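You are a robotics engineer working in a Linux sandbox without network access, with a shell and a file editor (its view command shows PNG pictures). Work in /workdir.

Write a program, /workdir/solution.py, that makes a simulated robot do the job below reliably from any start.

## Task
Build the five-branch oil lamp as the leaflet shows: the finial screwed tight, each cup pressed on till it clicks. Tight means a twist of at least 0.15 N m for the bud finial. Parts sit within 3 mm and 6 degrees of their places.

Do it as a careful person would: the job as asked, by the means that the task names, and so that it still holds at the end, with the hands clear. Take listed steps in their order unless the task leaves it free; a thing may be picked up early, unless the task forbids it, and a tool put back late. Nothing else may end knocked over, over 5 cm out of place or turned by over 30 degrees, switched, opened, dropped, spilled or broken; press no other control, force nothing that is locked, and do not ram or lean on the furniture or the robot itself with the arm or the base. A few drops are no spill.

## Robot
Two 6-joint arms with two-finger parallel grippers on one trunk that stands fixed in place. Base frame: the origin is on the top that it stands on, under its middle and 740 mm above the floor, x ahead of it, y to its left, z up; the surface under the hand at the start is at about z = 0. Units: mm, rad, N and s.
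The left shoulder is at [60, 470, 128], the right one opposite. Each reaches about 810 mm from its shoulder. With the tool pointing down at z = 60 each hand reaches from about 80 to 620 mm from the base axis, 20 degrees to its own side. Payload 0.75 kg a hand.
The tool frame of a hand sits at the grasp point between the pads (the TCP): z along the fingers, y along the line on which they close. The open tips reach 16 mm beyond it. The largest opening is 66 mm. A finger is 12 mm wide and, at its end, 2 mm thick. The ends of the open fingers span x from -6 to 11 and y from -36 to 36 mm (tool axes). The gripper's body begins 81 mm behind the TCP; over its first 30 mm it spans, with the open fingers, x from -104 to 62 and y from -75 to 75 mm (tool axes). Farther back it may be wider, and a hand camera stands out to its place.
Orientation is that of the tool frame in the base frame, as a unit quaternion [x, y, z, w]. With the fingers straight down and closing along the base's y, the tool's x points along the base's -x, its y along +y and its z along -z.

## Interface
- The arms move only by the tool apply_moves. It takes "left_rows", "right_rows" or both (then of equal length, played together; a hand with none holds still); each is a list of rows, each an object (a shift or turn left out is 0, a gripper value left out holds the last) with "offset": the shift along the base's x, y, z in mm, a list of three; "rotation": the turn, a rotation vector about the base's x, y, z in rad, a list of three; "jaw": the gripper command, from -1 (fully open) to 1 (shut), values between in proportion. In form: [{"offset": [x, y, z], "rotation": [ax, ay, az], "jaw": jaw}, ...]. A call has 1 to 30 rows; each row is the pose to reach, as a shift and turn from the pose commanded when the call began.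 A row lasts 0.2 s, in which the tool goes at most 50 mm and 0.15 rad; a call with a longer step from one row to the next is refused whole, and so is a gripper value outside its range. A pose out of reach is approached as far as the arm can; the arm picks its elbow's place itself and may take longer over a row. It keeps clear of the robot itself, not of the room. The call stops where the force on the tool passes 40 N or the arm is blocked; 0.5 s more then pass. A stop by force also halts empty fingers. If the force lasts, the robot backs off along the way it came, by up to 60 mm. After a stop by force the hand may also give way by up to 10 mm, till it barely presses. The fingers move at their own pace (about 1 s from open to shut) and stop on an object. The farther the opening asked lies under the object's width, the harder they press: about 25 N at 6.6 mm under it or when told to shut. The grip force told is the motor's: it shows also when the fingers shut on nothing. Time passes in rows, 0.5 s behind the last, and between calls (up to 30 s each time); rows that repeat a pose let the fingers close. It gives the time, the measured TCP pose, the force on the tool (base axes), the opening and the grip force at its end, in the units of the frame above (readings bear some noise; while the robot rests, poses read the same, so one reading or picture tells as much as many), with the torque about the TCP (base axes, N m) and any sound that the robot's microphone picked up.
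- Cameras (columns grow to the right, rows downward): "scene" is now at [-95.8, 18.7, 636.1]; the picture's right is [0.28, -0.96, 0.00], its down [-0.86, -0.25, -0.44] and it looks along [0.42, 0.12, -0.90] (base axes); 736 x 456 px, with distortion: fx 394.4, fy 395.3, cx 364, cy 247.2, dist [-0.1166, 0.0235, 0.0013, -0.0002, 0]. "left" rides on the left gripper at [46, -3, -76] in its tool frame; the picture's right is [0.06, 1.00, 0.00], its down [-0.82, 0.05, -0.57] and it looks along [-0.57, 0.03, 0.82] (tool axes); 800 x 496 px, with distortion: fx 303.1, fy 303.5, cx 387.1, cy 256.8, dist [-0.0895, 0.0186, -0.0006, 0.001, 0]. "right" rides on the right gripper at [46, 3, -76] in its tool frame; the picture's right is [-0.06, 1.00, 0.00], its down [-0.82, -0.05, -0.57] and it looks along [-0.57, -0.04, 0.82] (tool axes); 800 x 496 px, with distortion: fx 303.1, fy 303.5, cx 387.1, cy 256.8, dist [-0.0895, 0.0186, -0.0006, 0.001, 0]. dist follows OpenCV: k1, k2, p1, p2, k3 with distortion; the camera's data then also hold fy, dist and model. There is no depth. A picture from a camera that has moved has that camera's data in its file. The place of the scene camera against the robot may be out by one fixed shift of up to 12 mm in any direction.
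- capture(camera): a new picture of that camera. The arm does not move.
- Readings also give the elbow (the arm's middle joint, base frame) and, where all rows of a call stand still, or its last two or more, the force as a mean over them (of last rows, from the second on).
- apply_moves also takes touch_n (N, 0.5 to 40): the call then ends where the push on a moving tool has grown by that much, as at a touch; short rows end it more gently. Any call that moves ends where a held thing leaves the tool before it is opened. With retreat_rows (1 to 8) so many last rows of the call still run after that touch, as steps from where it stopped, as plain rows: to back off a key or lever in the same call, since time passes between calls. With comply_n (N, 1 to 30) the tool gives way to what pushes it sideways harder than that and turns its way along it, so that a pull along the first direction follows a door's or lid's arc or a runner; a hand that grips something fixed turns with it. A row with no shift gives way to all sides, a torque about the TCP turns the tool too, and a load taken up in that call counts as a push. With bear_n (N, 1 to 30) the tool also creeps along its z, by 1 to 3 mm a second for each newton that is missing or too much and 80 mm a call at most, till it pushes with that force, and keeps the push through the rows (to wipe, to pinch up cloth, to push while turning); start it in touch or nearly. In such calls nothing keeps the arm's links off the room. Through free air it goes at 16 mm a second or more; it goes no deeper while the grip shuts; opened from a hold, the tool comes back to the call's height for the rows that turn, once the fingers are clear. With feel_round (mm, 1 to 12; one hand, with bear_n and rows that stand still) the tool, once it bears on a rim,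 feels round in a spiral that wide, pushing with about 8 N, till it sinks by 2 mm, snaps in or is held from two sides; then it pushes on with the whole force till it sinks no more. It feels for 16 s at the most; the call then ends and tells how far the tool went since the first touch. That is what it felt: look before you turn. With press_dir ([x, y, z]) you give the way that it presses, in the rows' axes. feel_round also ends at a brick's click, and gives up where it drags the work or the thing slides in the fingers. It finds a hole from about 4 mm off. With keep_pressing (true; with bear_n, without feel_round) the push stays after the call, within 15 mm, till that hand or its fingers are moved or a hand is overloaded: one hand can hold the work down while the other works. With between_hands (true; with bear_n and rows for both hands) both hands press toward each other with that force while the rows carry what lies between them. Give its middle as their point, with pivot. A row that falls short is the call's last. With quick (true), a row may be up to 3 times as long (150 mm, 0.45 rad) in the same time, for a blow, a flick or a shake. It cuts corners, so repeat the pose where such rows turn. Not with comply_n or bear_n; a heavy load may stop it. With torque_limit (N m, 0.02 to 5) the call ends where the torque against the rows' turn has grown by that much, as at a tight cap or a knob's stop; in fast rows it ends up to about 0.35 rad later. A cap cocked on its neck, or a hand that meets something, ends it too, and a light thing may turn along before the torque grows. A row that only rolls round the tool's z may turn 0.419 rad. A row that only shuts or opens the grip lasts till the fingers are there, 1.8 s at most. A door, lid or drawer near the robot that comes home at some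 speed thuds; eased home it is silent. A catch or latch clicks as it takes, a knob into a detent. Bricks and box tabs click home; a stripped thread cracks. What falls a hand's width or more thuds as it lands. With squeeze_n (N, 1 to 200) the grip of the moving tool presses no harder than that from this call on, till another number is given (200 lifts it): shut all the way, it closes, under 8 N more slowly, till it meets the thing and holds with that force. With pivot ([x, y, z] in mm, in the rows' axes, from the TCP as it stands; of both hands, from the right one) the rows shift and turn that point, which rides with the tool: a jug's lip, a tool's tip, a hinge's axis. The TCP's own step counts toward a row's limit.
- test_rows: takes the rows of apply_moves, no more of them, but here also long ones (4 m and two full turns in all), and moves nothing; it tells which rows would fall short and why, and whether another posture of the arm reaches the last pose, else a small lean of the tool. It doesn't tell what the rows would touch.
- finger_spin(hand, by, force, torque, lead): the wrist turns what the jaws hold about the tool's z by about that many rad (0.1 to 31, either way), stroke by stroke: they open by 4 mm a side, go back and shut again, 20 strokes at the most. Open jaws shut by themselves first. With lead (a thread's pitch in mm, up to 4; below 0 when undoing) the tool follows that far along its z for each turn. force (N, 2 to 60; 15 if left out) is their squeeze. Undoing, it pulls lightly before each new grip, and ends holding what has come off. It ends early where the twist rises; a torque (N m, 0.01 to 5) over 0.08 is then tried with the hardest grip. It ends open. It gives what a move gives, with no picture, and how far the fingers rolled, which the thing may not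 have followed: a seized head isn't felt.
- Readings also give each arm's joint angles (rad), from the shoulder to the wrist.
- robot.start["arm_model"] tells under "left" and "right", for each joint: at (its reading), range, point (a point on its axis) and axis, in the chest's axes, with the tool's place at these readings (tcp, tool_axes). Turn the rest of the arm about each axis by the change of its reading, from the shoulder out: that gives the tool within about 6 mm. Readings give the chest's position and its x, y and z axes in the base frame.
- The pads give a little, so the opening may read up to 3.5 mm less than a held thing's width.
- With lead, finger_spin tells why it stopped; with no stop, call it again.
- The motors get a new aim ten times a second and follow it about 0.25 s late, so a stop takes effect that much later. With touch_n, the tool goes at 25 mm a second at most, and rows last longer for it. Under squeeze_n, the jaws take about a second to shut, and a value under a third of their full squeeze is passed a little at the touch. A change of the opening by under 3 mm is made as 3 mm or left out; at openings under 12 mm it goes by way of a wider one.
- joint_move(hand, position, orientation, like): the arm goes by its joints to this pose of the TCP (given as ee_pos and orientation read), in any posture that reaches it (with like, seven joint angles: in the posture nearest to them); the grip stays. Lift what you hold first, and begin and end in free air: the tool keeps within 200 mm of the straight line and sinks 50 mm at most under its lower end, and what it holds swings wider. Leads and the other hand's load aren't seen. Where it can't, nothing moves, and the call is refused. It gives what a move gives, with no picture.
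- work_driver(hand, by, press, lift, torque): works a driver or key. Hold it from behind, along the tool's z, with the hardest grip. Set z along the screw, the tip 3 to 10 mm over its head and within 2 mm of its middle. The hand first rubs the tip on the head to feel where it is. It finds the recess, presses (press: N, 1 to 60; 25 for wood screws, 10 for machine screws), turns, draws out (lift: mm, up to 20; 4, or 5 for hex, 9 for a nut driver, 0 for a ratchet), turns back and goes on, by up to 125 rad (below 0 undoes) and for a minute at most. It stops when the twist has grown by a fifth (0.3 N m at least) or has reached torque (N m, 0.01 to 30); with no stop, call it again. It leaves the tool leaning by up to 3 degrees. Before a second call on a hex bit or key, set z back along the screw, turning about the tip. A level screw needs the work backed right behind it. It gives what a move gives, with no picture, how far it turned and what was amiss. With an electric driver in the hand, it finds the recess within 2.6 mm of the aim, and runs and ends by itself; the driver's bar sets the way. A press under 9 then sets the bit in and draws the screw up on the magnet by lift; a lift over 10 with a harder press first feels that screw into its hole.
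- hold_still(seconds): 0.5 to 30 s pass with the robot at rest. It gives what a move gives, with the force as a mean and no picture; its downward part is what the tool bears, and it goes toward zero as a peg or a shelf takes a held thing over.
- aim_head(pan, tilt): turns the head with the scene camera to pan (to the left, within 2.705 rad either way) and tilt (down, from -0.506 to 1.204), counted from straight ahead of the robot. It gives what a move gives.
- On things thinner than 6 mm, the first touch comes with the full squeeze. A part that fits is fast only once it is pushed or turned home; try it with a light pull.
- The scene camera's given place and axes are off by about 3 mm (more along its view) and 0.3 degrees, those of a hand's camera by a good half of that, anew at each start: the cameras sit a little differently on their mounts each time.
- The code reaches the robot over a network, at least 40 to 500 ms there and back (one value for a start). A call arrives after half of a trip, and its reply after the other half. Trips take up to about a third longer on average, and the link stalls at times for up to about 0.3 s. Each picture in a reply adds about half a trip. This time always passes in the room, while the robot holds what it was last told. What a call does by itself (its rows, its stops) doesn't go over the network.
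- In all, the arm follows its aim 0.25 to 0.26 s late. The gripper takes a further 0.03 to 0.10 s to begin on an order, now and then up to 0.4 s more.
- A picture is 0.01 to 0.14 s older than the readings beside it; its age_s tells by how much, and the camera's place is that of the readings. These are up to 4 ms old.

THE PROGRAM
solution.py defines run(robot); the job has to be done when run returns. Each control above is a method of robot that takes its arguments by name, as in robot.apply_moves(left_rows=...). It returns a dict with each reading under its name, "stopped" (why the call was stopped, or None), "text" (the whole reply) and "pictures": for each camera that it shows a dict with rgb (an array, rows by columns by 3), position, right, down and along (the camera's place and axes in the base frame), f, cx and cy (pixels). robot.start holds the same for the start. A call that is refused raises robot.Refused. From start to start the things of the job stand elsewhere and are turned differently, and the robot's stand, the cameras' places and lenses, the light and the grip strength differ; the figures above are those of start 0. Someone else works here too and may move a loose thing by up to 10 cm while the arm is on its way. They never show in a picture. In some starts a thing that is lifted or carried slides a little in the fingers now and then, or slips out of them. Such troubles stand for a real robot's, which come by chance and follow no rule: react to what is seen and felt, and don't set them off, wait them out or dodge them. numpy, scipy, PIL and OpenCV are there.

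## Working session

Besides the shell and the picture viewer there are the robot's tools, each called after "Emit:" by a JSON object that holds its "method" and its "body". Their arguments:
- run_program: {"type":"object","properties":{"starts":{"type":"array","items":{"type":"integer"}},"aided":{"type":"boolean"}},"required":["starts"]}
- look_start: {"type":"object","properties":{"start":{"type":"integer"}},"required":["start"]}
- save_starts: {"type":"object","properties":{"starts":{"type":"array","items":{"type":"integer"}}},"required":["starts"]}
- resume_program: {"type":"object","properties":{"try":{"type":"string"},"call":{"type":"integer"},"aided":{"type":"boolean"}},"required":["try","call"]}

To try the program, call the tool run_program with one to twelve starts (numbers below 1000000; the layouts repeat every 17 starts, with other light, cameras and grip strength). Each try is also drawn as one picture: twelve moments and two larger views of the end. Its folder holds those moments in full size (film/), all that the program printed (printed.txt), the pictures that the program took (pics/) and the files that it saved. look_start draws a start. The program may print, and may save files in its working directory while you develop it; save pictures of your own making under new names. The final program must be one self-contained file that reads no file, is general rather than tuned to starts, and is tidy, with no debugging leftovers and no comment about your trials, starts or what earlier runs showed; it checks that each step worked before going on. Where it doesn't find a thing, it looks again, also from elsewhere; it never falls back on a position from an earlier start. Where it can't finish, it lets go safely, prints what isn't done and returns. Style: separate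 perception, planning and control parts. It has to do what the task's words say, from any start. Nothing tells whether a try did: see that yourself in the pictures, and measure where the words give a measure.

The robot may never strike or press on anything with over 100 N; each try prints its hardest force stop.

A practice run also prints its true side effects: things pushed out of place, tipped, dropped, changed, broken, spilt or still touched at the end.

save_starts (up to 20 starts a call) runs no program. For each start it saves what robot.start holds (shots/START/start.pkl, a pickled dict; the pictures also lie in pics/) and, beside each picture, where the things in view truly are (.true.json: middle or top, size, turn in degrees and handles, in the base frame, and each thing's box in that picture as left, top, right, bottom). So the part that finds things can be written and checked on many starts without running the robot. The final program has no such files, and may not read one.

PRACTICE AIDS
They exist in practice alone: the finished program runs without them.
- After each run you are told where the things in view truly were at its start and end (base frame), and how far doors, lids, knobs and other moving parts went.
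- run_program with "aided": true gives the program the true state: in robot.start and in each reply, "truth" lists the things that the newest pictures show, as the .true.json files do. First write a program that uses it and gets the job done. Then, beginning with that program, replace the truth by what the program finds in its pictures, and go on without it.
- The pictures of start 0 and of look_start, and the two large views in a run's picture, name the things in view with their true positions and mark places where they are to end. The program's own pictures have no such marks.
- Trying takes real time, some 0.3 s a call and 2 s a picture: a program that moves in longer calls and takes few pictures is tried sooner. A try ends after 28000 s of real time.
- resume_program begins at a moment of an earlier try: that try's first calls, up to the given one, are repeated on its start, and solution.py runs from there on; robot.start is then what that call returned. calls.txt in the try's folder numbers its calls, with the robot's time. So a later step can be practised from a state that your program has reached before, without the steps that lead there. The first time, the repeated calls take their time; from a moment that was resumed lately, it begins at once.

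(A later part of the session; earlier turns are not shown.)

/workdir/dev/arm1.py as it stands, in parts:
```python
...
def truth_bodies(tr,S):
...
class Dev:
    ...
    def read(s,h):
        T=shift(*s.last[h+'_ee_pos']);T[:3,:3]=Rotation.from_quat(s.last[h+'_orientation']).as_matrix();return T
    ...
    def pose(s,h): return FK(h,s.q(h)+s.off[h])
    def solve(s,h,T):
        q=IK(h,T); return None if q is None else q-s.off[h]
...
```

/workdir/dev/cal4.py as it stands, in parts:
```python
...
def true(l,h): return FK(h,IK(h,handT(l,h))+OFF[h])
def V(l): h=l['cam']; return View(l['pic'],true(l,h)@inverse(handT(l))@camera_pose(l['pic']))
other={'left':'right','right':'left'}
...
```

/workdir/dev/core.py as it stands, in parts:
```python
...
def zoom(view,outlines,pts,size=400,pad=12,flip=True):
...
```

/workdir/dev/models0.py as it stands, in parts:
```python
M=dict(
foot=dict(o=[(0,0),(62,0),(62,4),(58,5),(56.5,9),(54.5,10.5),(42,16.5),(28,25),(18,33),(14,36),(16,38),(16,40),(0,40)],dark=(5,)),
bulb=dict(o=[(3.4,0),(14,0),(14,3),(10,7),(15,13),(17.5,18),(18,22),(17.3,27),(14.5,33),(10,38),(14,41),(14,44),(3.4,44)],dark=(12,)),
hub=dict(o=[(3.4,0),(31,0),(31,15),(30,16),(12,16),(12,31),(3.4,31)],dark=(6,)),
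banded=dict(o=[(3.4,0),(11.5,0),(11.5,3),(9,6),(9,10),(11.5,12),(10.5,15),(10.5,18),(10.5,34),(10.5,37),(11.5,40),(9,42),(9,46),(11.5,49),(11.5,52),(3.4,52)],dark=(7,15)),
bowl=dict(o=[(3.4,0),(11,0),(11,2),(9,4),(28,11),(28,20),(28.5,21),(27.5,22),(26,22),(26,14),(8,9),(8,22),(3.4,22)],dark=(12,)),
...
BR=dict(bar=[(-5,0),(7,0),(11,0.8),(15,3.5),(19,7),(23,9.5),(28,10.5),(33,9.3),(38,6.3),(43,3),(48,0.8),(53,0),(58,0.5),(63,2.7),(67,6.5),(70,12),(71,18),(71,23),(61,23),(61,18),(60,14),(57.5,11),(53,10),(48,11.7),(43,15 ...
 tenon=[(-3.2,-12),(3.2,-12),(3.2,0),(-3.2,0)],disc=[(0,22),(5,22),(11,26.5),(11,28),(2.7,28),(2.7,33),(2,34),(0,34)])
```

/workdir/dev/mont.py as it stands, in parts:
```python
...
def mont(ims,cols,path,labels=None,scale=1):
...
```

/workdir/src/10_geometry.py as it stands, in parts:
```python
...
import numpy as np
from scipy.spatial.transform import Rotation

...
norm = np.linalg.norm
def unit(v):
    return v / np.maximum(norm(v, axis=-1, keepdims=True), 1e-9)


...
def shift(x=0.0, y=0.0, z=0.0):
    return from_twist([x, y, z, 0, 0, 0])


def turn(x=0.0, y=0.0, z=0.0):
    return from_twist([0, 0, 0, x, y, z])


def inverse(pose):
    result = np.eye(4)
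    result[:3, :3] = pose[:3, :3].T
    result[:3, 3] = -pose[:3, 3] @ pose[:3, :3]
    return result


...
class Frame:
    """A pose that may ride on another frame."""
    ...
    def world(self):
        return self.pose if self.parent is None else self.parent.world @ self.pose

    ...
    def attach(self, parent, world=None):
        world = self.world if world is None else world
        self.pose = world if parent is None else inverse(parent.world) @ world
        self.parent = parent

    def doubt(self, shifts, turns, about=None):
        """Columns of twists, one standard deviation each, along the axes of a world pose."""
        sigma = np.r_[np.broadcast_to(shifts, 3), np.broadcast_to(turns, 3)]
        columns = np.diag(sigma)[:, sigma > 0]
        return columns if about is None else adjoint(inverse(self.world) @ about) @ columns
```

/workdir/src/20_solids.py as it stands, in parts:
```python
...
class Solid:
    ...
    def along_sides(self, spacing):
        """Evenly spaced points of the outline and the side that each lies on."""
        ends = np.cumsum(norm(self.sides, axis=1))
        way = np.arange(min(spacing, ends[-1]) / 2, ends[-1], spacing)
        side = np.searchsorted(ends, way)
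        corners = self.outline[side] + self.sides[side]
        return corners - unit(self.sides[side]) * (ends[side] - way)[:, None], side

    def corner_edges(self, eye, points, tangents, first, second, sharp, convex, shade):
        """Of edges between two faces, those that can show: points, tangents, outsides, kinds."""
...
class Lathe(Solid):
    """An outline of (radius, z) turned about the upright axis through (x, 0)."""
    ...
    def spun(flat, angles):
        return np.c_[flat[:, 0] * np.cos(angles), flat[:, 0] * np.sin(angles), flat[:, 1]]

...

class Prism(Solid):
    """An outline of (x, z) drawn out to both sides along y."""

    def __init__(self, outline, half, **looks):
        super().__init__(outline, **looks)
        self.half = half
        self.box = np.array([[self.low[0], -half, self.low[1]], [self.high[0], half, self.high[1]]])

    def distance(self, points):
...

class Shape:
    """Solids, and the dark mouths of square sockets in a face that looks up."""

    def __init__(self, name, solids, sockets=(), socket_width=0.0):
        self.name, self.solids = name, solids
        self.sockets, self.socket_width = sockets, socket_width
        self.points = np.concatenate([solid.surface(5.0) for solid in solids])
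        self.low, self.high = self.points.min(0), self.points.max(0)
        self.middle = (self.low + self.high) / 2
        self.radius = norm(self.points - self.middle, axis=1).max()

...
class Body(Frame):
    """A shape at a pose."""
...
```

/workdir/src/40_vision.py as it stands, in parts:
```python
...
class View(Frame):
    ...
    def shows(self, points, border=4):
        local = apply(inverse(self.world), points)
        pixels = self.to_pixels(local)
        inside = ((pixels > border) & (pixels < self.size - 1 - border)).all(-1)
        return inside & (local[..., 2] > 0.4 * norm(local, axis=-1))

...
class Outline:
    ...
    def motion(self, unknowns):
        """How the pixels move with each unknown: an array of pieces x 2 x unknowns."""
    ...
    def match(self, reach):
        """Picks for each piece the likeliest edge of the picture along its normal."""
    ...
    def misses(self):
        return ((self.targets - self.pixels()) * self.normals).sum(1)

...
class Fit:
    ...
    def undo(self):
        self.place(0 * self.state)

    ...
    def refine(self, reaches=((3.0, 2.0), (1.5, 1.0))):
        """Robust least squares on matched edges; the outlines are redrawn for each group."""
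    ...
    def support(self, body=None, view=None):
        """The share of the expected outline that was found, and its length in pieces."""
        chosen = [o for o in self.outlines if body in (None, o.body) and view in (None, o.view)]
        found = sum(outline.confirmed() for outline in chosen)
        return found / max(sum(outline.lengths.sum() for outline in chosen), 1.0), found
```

View /workdir/tmp/a.png

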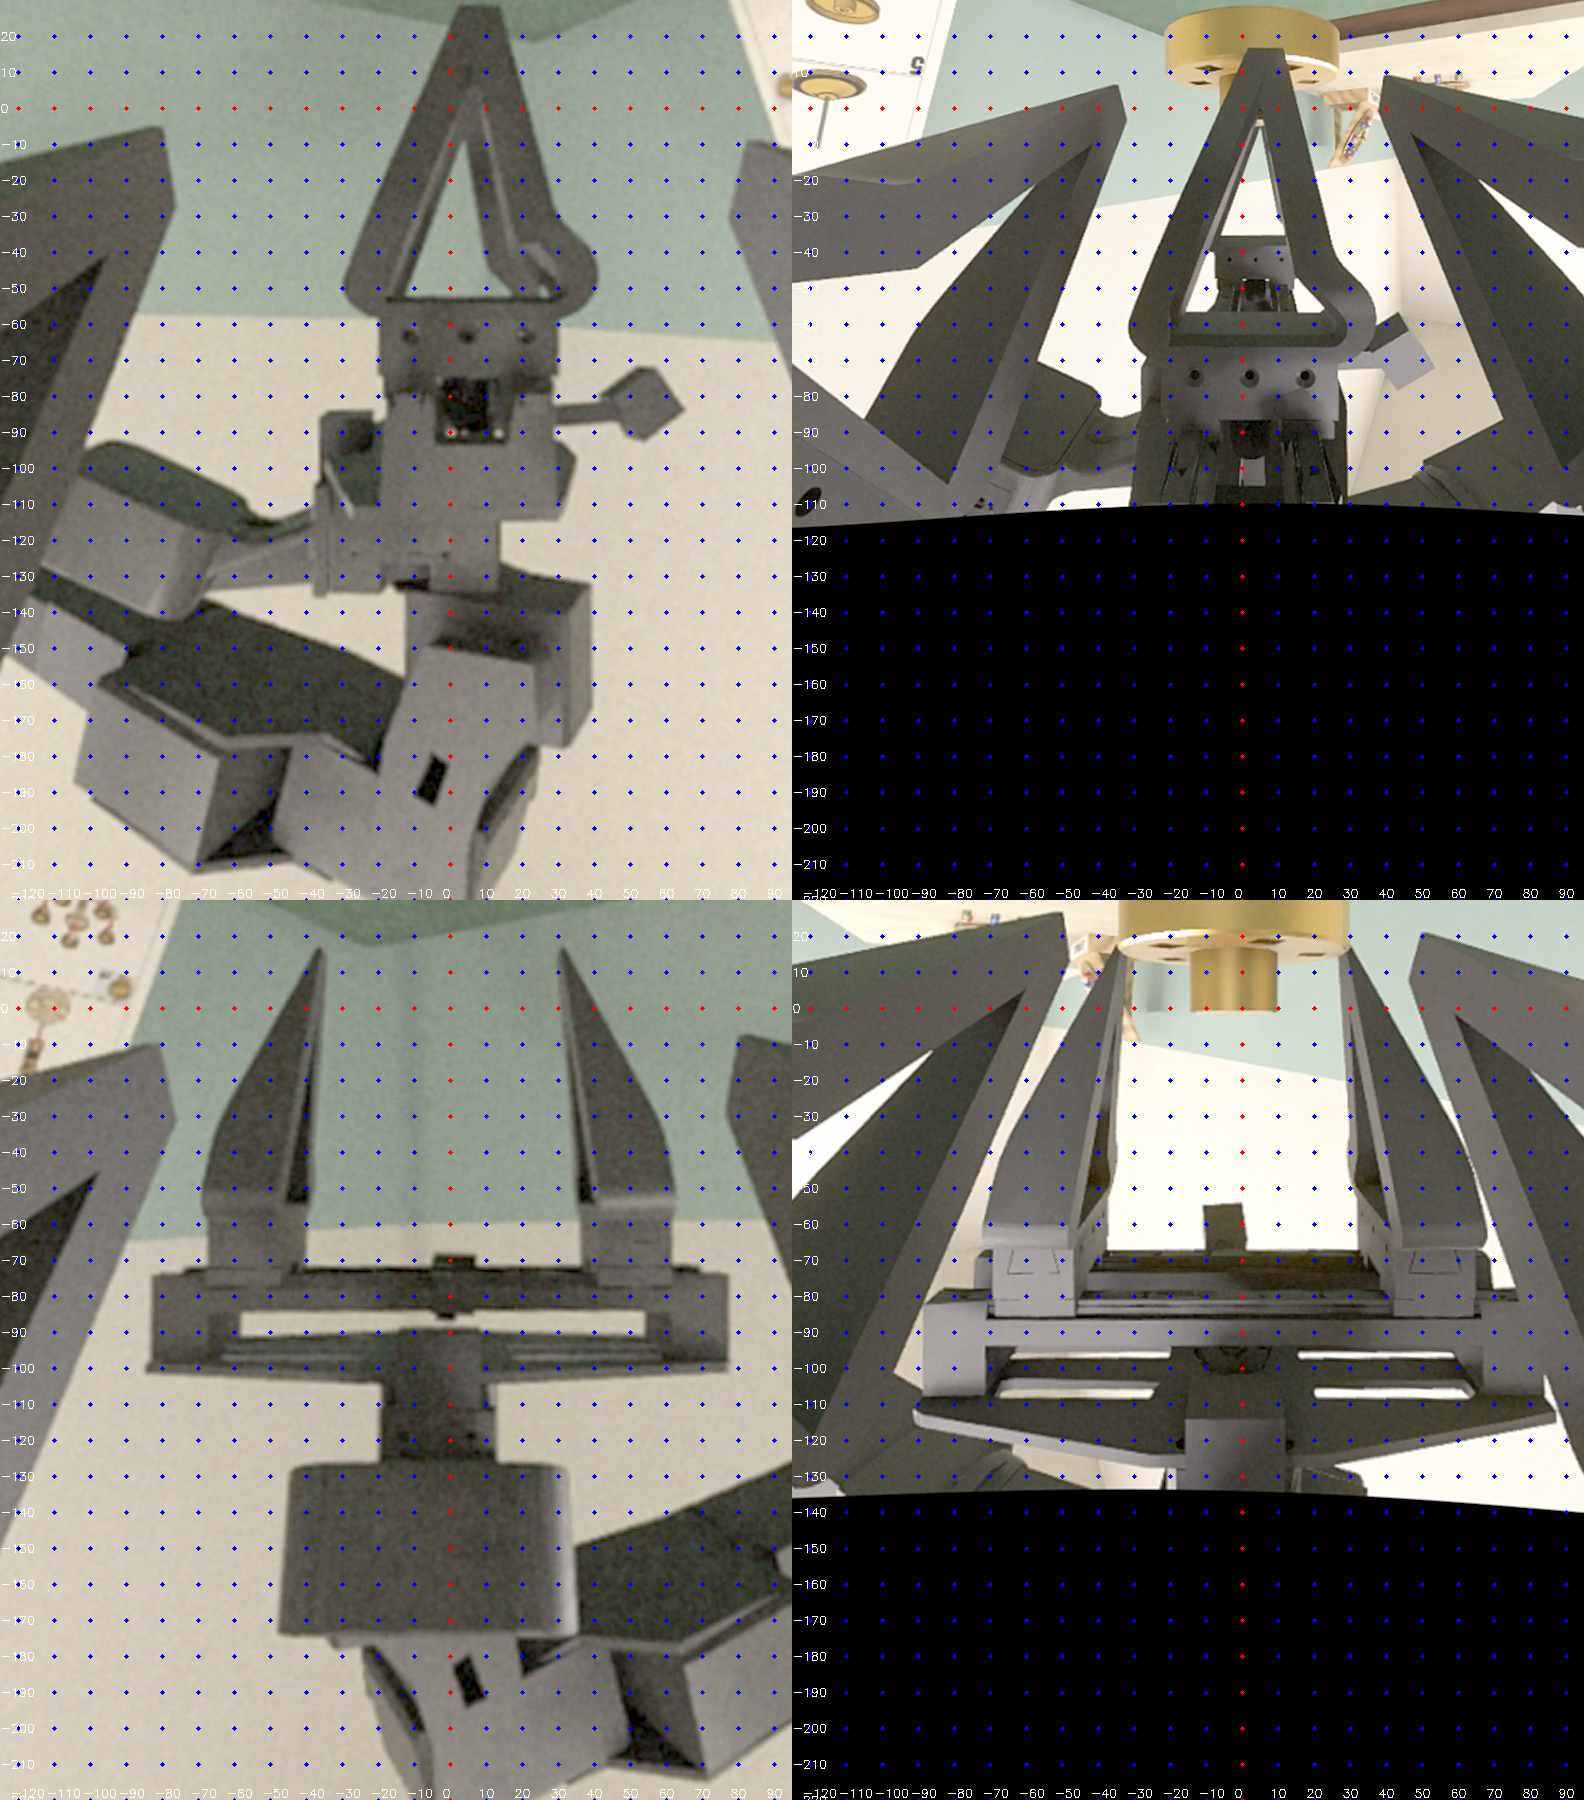

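View /workdir/tmp/b.png

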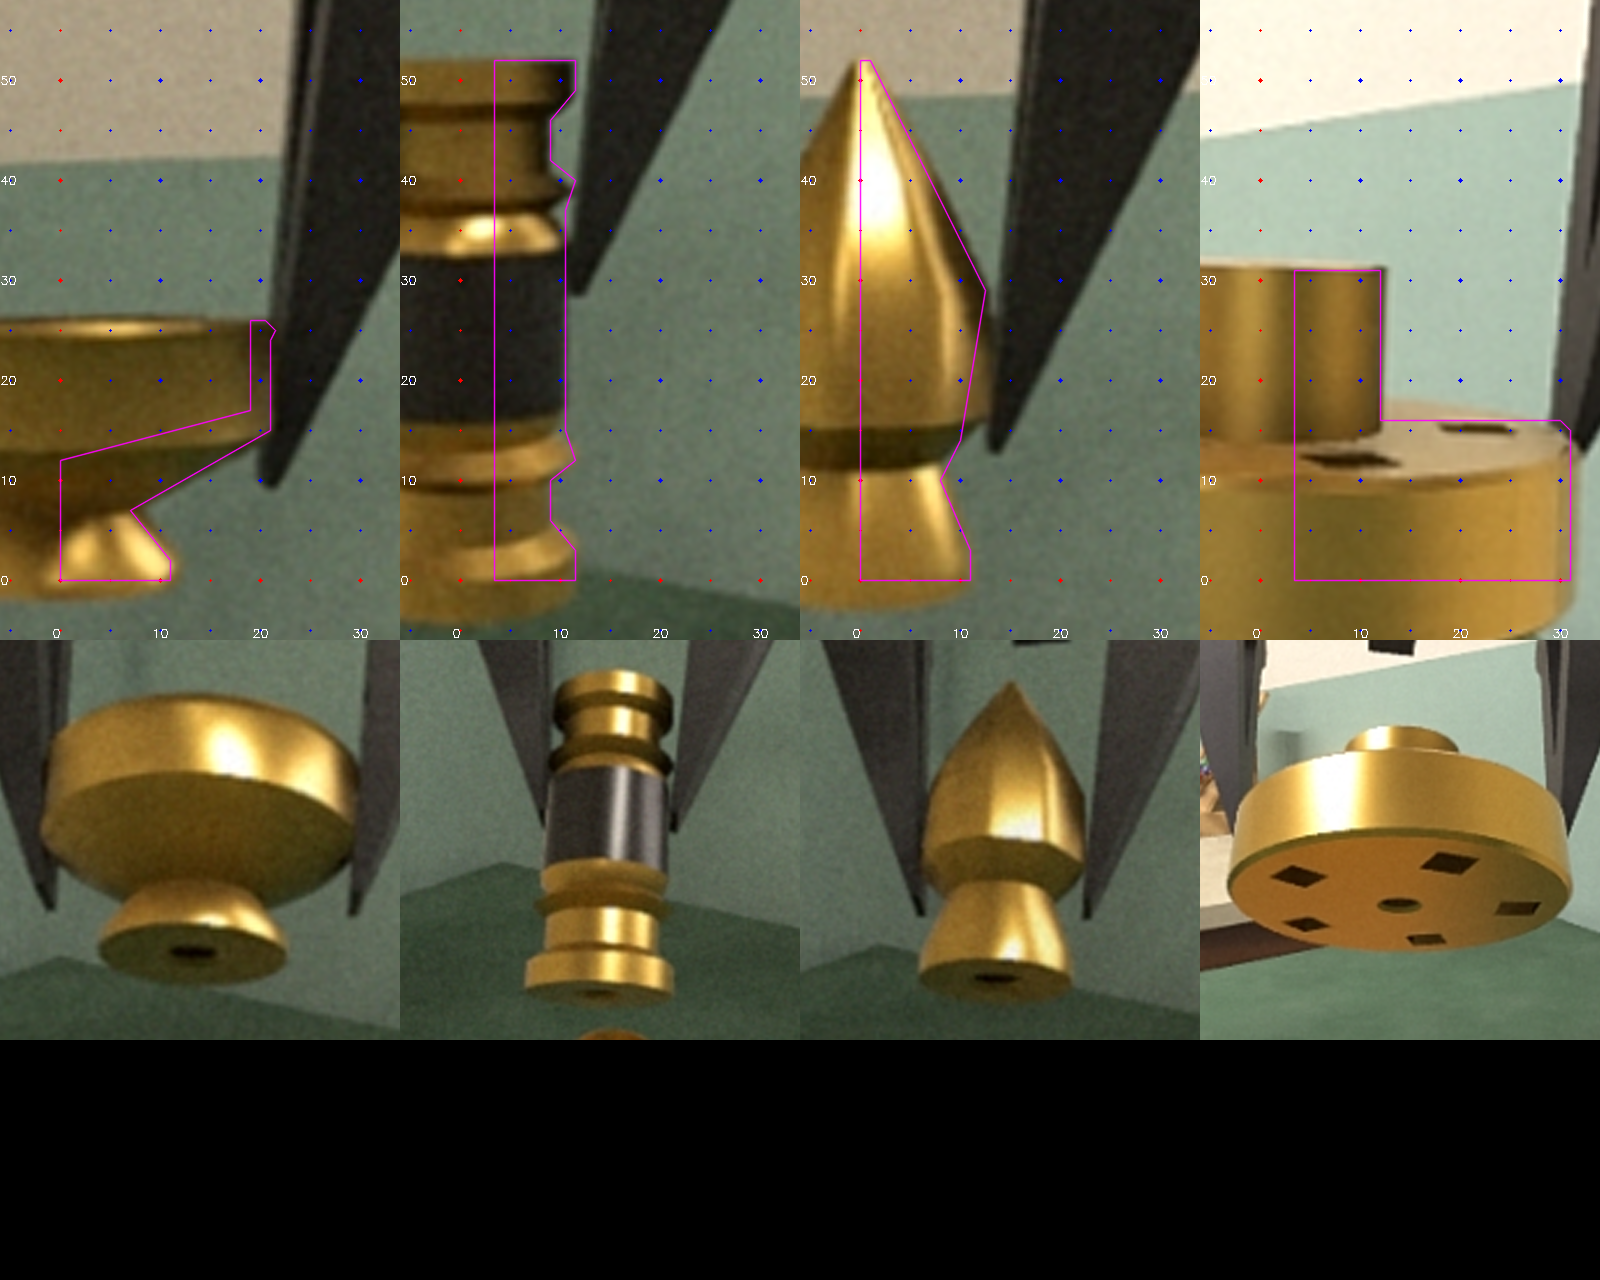

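```bash
cd /workdir; python3 - <<'E'
s=open('src/20_solids.py').read()
s=s.replace('''class Prism(Solid):''','''class Faceted(Lathe):
    """A turned outline that is cut into flat facets."""

    def __init__(self, outline, facets):
        super().__init__(outline)
        self.facets = facets

    def distance(self, points):
        return super().distance(points) + 0.7

    def edges(self, eye, spacing):
        half = np.pi / self.facets
        flat, side = self.along_sides(spacing)
        counts = np.int32(np.ceil(2 * half * self.outline[:, 0] / spacing))
        ring = np.repeat(np.arange(len(counts)), counts)
        share = np.concatenate([(np.arange(n) + 0.5) / max(n, 1) for n in counts])[:, None]
        never, found = np.zeros(len(side), bool), []
        for angle in 2 * half * np.arange(self.facets):
            ridge, middle = np.full(len(side), angle), np.full(len(ring), angle + half)
            found.append(self.corner_edges(
                eye, self.spun(flat, ridge), -self.spun(unit(self.sides[side]), ridge),
                self.spun(self.normals[side], ridge - half), self.spun(self.normals[side], ridge + half),
                never, ~never, 0 * side))
            ends = [self.spun(self.outline[ring], middle + sign * half) for sign in (-1, 1)]
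            found.append(self.corner_edges(
                eye, ends[0] + share * (ends[1] - ends[0]), unit(ends[1] - ends[0]),
                self.spun(self.before[ring], middle), self.spun(self.normals[ring], middle),
                self.sharp[ring], self.convex[ring], 0 * ring))
        return found


class Prism(Solid):''')
s=s.replace('''class Shape:''','''class Hull:
    """A convex body that takes room and blocks the sight but is not looked for."""

    def __init__(self, *layers):
        """Each layer is a rectangle: (x from, x to, y from, y to, z)."""
        corners = np.array([(x, y, layer[4]) for layer in layers for x in layer[:2] for y in layer[2:4]], float)
        hull = ConvexHull(corners)
        self.planes = np.unique(hull.equations.round(6), axis=0)
        self.triangles = corners[hull.simplices]
        self.box = np.array([corners.min(0), corners.max(0)])

    def distance(self, points):
        return (points @ self.planes[:, :3].T + self.planes[:, 3]).max(-1)

    def surface(self, spacing):
        n = int(2 * norm(self.box[1] - self.box[0]) / spacing)
        shares = np.array([(i, j, n - i - j) for i in range(n + 1) for j in range(n + 1 - i)]) / n
        points = (shares @ self.triangles).reshape(-1, 3)
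        points = points[np.argsort(-norm(points - self.box.mean(0), axis=1))]
        return points[np.unique(np.round(points / spacing), axis=0, return_index=True)[1]]


class Shape:''')
s=s.replace("def __init__(self, name, solids, sockets=(), socket_width=0.0):","def __init__(self, name, solids, sockets=(), socket_width=0.0, spacing=5.0):").replace("solid.surface(5.0)","solid.surface(spacing)")
open('src/20_solids.py','w').write(s)
s=open('src/10_geometry.py').read()
s=s.replace("from scipy.spatial.transform","from scipy.spatial import ConvexHull\nfrom scipy.spatial.transform")
open('src/10_geometry.py','w').write(s)
E
cat > dev/shapeba.py <<'E'
from arm1 import *
from rect import rect,handT
from cal4 import true,V,other
def finger(sign):
    return Shape('finger',[Hull(*[(a,b,sign*c,sign*d,z) for a,b,c,d,z in L]) for L in ([(-2.5,7.5,0,2,16),(-16,21,2.5,22,-25),(-27,32,4.5,30,-58)],[(20,27,7,28,-40),(20,37,7,31,-50),(-20,36,7,31,-60),(-20,28,7,31,-66),(-20,28,7,31,-80)])])
FING={s:finger(s) for s in (-1,1)}
def fingers(l,h): return [Body(FING[s],true(l,h)@shift(0,s*l['state'][h+'_opening']/2,0)) for s in (-1,1)]
def build(O):
    S={}
    for n in ('bulb','banded','bowl','cup'): S[n]=Shape(n,[Lathe(O[n],dark=DK[n])])
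    z=O['foot'][-1][1]
    S['foot']=Shape('foot',[Lathe(O['foot'],dark=DK['foot']),Lathe([(0,z),(3,z),(3,199),(2,200),(0,200)],brass=False)])
    S['hub']=Shape('hub',[Lathe(O['hub'],dark=DK['hub'])],sockets=[turn(z=i*2*np.pi/5)@shift(O['sock'][0][0],0,O['hub'][4][1]) for i in range(5)],socket_width=O['sock'][0][1])
    S['finial']=Shape('finial',[Lathe(O['collar']),Faceted(O['bud'],8)])
    S['branch']=Shape('branch',[Prism(O['bar'],O['half'][0][0]),Prism(O['tenon'],O['half'][0][1]),Lathe(O['disc'],66)])
    return S
DK=dict(foot=(5,),bulb=(12,),banded=(7,15),bowl=(12,),cup=(),hub=(7,))
KEYS=dict(foot=['foot'],bulb=['bulb'],banded=['banded'],bowl=['bowl'],cup=['cup'],hub=['hub'],finial=['collar','bud'],branch=['bar','tenon','disc'])
O0={n:M[n]['o'] for n in ('foot','bulb','bowl','cup')}; O0.update(BR)
O0['banded']=[(3.4,0),(11.5,0),(11.5,4),(9,6),(9,12),(11.5,14),(10.5,16),(10.5,18),(10.5,34),(10.5,36),(11.5,38),(9,40),(9,46),(11.5,48),(11.5,52),(3.4,52)]
O0['hub']=[(3.4,0),(30,0),(31,1),(31,14),(30,15),(12,15),(12,31),(3.4,31)]
O0['collar']=[(0,0),(11,0),(8,12),(0,12)]; O0['bud']=[(0,12),(8,12),(13,17),(12.7,29),(1,52),(0,52)]
O0['cup']=[(0,0),(11,0),(11,1),(7,7),(21,15),(21,24),(21.5,25),(20.5,26),(19,26),(19,17),(0,12)]
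O0['sock']=[(22,7)];O0['half']=[(5,3.2)]
O0={k:np.array(v,float) for k,v in O0.items()}
def collect(S):
    cases=[]
    for run in ('003_start6','005_start6'):
        L=pickle.load(open(f'/workdir/runs/{run}/log.pkl','rb'))
        for i,l in enumerate(L):
            tag=l['tag'];h=l['cam']
            if tag in('hand',) or tag.startswith('bowl ') and 'above' not in tag: continue
            hand=Frame(true(l,h)); v=V(l); v.attach(hand); v.screens=fingers(l,h)
            for s in v.screens: s.attach(hand)
            B=truth_bodies([t for t in l['truth'] if t['centre'][2]<110],S)
            if 'shown' in tag or 'held' in tag:
                g=h if 'held' in tag else other[h]
                if g!=h: v.screens+=fingers(l,g)
                b=Body(S[tag.split()[0]],true(l,g)@grip); f=Fit([v],[b],[(b,b.doubt(2.5,.03))]).solve().refine(); B=[b]
            else:
                Fit([v],B,[(hand,hand.doubt(2,.008))]).solve()
            for b in B:
                if not v.shows(b.middle) or norm(b.middle-v.world[:3,3])>(330 if b.shape.name in('foot','bulb') else 215): continue
                f=Fit([v],[b],[(b,b.doubt(1.5,.02))],B).solve()
                if f.support()[0]>.5 and f.support()[1]>40: cases.append((run[:3]+f' {i}',v,b,B,'shown' in tag or 'held' in tag or 'shut' in tag))
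            if 'shut' in tag: grip=inverse(hand.pose)@min(B,key=lambda b:norm(b.middle-hand.pose[:3,3])).pose
            v.slopes={}
    return cases
if __name__=='__main__':
    O={k:v.copy() for k,v in O0.items()}; S=build(O); cases=collect(S); print(len(cases))
    keys=list(O); off=dict(zip(keys,np.cumsum([0]+[O[k].size for k in keys]))); N=sum(O[k].size for k in keys)
    X0=np.concatenate([O0[k].ravel() for k in keys])
    for it,reach in enumerate((2.5,2,1.5,1.5,1.2,1,1,1)):
        H=np.zeros((N,N));g=np.zeros(N);sup={}
        for tag,v,b,B,free in cases:
            for x in B: x.shape=S[x.shape.name]
            U=[(b,b.doubt(1.5,[.03,.03,.05] if free else [.004,.004,.03],shift(*b.middle)))]
            f=Fit([v],[b],U,B).refine(((2,reach),)); o=f.outlines[0]; o.match(reach); n=b.shape.name
            sup.setdefault(n,[]).append(f.support()[0])
            A=np.einsum('na,nak->nk',o.normals,o.motion(U)); G=np.einsum('na,nak->nk',o.normals,o.motion([(b,b.doubt(1,0))]))
            r=o.misses(); w=o.trust*o.lengths/(1+(r/(.5*reach))**2)
            J=np.zeros((len(r),N)); done=np.zeros(len(r),bool)
            for key,so in zip(KEYS[n],b.shape.solids):
                P=o.points
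                if isinstance(so,Prism): flat=P[:,[0,2]]; Gf=G[:,[0,2]]; okk=abs(P[:,1])<so.half+1e-3
                else:
                    d=P[:,:2]-so.centre[:2]; rad=norm(d,axis=1); Gf=np.c_[(G[:,:2]*unit(d)).sum(1),G[:,2]]; okk=True
                    if isinstance(so,Faceted): a=np.arctan2(d[:,1],d[:,0])%(np.pi/4)-np.pi/8; rad=rad*np.cos(a)/np.cos(np.pi/8)
                    flat=np.c_[rad,P[:,2]]
                t=np.clip(((flat[:,None]-so.outline)*so.sides).sum(2)/(so.sides**2).sum(1),0,1)
                D=norm(flat[:,None]-so.outline-t[...,None]*so.sides,axis=2); k=D.argmin(1)
                for i in np.flatnonzero((D.min(1)<1e-3)&~done&okk):
                    a=off[key]+2*k[i]; c=off[key]+2*((k[i]+1)%len(so.outline)); J[i,a:a+2]+=Gf[i]*(1-t[i,k[i]]); J[i,c:c+2]+=Gf[i]*t[i,k[i]]; done[i]=True
                    if isinstance(so,Prism) and abs(P[i,1])>so.half-1e-3: J[i,off['half']+(key=='tenon')]=G[i,1]*np.sign(P[i,1])
            if n=='hub':
                for i in np.flatnonzero(~done):
                    s=min(b.shape.sockets,key=lambda s:norm(s[:3,3]-o.points[i])); J[i,off['sock']]=G[i]@s[:3,0]; J[i,off['sock']+1]=G[i]@(o.points[i]-s[:3,3])/O['sock'][0][1]; J[i,off['hub']+9]=G[i,2]
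            Haa=A.T@(A*w[:,None])+np.eye(A.shape[1]); Haj=A.T@(J*w[:,None]); K=np.linalg.solve(Haa,Haj)
            H+=J.T@(J*w[:,None])-Haj.T@K; g+=J.T@(w*r)-K.T@(A.T@(w*r)-f.state)
            if it<7: f.undo()
        X=np.concatenate([O[k].ravel() for k in keys])
        def con(c,val,sig):
            global H,g
            a=np.zeros(N)
            for i,x in c: a[i]=x
            H+=np.outer(a,a)/sig**2; g+=a*(val-a@X)/sig**2
        for i in range(N): con([(i,1)],X0[i],.7)
        for k in keys:
            if k in('sock','half'): continue
            P=O0[k];m=len(P)
            for i in range(m):
                for c in (0,1):
                    if P[i,c]==P[(i+1)%m,c]: con([(off[k]+2*i+c,1),(off[k]+2*((i+1)%m)+c,-1)],0,.003)
                    if P[i,c]==0: con([(off[k]+2*i+c,1)],0,.003)
                    elif P[i,c]==P[:,c].max() and k in('foot','bulb','banded','bowl','cup','hub','bud','disc') and (k,c)!=('foot',1): con([(off[k]+2*i+c,1)],P[i,c],.03)
        con([(off['tenon'],1),(off['tenon']+2,1)],0,.1)
        X=X+np.linalg.solve(H,g)
        O={k:X[off[k]:off[k]+O[k].size].reshape(-1,2).round(2)+0. for k in keys}; S=build(O)
        print({n:(len(s),round(float(np.mean(s)),2)) for n,s in sup.items()})
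    for k in keys: print(k,[tuple(round(float(x),1) for x in p) for p in O[k]])
    pickle.dump(O,open('/workdir/tmp/O.pkl','wb')); ims=[];lab=[]
    for n in KEYS:
        C=sorted([c for c in cases if c[2].shape.name==n],key=lambda c:norm(c[2].middle-c[1].world[:3,3]))
        for tag,v,b,B,free in [C[i] for i in dict(branch=(0,1,3,4,5),finial=(1,3,5),bulb=(0,),foot=(0,1,2)).get(n,(0,min(4,len(C)-1)))]:
            b.shape=S[n]; f=Fit([v],[b],[(b,b.doubt(1,.02))],B).refine(); ims.append(zoom(v,f.outlines,b.points[b.shape.points[:,2]<60]));lab.append(tag)
    mont(ims,4,'/workdir/tmp/a.png',lab)
E
cd dev; time python3 shapeba.py
```

```text
88
{'cup': (17, 0.79), 'foot': (9, 0.81), 'finial': (11, 0.88), 'banded': (12, 0.76), 'bowl': (6, 0.74), 'bulb': (5, 0.85), 'hub': (9, 0.84), 'branch': (19, 0.79)}
{'cup': (17, 0.87), 'foot': (9, 0.92), 'finial': (11, 0.89), 'banded': (12, 0.83), 'bowl': (6, 0.82), 'bulb': (5, 0.91), 'hub': (9, 0.84), 'branch': (19, 0.83)}
{'cup': (17, 0.87), 'foot': (9, 0.94), 'finial': (11, 0.89), 'banded': (12, 0.84), 'bowl': (6, 0.83), 'bulb': (5, 0.92), 'hub': (9, 0.84), 'branch': (19, 0.86)}
{'cup': (17, 0.87), 'foot': (9, 0.94), 'finial': (11, 0.9), 'banded': (12, 0.86), 'bowl': (6, 0.85), 'bulb': (5, 0.92), 'hub': (9, 0.84), 'branch': (19, 0.89)}
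{'cup': (17, 0.86), 'foot': (9, 0.95), 'finial': (11, 0.89), 'banded': (12, 0.88), 'bowl': (6, 0.86), 'bulb': (5, 0.92), 'hub': (9, 0.84), 'branch': (19, 0.9)}
{'cup': (17, 0.86), 'foot': (9, 0.94), 'finial': (11, 0.9), 'banded': (12, 0.88), 'bowl': (6, 0.86), 'bulb': (5, 0.92), 'hub': (9, 0.84), 'branch': (19, 0.9)}
{'cup': (17, 0.86), 'foot': (9, 0.94), 'finial': (11, 0.89), 'banded': (12, 0.88), 'bowl': (6, 0.86), 'bulb': (5, 0.91), 'hub': (9, 0.84), 'branch': (19, 0.9)}
{'cup': (17, 0.86), 'foot': (9, 0.94), 'finial': (11, 0.9), 'banded': (12, 0.88), 'bowl': (6, 0.86), 'bulb': (5, 0.91), 'hub': (9, 0.84), 'branch': (19, 0.9)}
foot [(0.0, 0.0), (62.0, 0.0), (62.0, 4.9), (57.8, 5.8), (56.8, 7.9), (56.0, 9.6), (44.8, 14.1), (27.5, 24.3), (17.5, 32.4), (14.9, 35.8), (16.4, 38.4), (16.4, 39.5), (0.0, 39.5)]
bulb [(3.0, 0.0), (14.0, 0.0), (14.0, 3.7), (10.3, 6.8), (15.2, 12.9), (17.5, 17.5), (18.0, 21.9), (17.2, 27.6), (14.3, 32.8), (10.2, 37.4), (14.0, 40.5), (14.0, 44.0), (3.0, 44.0)]
bowl [(3.3, 0.0), (11.0, 0.0), (11.0, 2.0), (9.0, 4.0), (27.8, 11.3), (27.8, 20.0), (28.5, 20.2), (28.2, 22.0), (25.9, 22.0), (25.9, 14.1), (7.8, 10.3), (7.8, 22.0), (3.3, 22.0)]
cup [(0.0, 0.0), (11.7, 0.0), (11.7, 1.2), (7.8, 6.9), (20.9, 14.9), (20.9, 24.5), (21.5, 24.7), (20.9, 26.0), (18.8, 26.0), (18.8, 17.0), (0.0, 12.0)]
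bar [(-5.1, 0.0), (7.0, 0.0), (10.9, 1.1), (15.0, 3.6), (19.0, 7.0), (22.8, 9.9), (28.0, 11.3), (33.3, 10.2), (38.2, 6.6), (43.3, 3.6), (48.3, 1.7), (53.0, 0.0), (57.8, 1.2), (62.7, 3.4), (66.9, 6.6), (69.7, 12.0), (71.0, 18.0), (71.0, 22.6), (61.1, 22.6), (61.1, 18.1), (60.0, 14.0), (57.3, 11.6), (53.1, 10.6), (48.2, 12.2), (43.1, 15.2), (38.3, 18.6), (33.2, 20.8), (28.0, 21.0), (22.9, 20.3), (17.7, 18.4), (12.8, 14.8), (9.2, 11.5), (5.8, 9.8), (-1.8, 9.8), (-5.1, 7.5)]
tenon [(-3.3, -13.1), (3.4, -13.1), (3.4, 0.0), (-3.3, 0.0)]
disc [(0.0, 21.4), (5.8, 21.4), (11.0, 25.5), (11.0, 27.6), (3.0, 27.6), (3.0, 32.6), (1.8, 34.0), (0.0, 34.0)]
banded [(3.0, 0.0), (11.5, 0.0), (11.5, 4.0), (9.0, 6.0), (9.0, 11.1), (11.5, 13.0), (10.6, 15.8), (10.6, 18.0), (10.6, 33.9), (10.6, 36.3), (11.5, 39.0), (8.9, 41.0), (8.9, 46.0), (11.5, 48.0), (11.5, 52.0), (3.0, 52.0)]
hub [(3.2, 0.0), (29.9, 0.0), (31.0, 0.9), (31.0, 13.9), (30.0, 15.2), (11.9, 15.2), (11.9, 31.0), (3.2, 31.0)]
collar [(0.0, 0.0), (11.0, 0.0), (8.1, 12.1), (0.0, 12.1)]
bud [(0.0, 12.1), (8.2, 12.1), (13.0, 16.9), (12.8, 29.5), (1.0, 52.0), (0.0, 52.0)]
sock [(22.0, 7.0)]
half [(5.0, 3.4)]
real	0m20.424s
user	0m37.069s
sys	0m0.587s
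```

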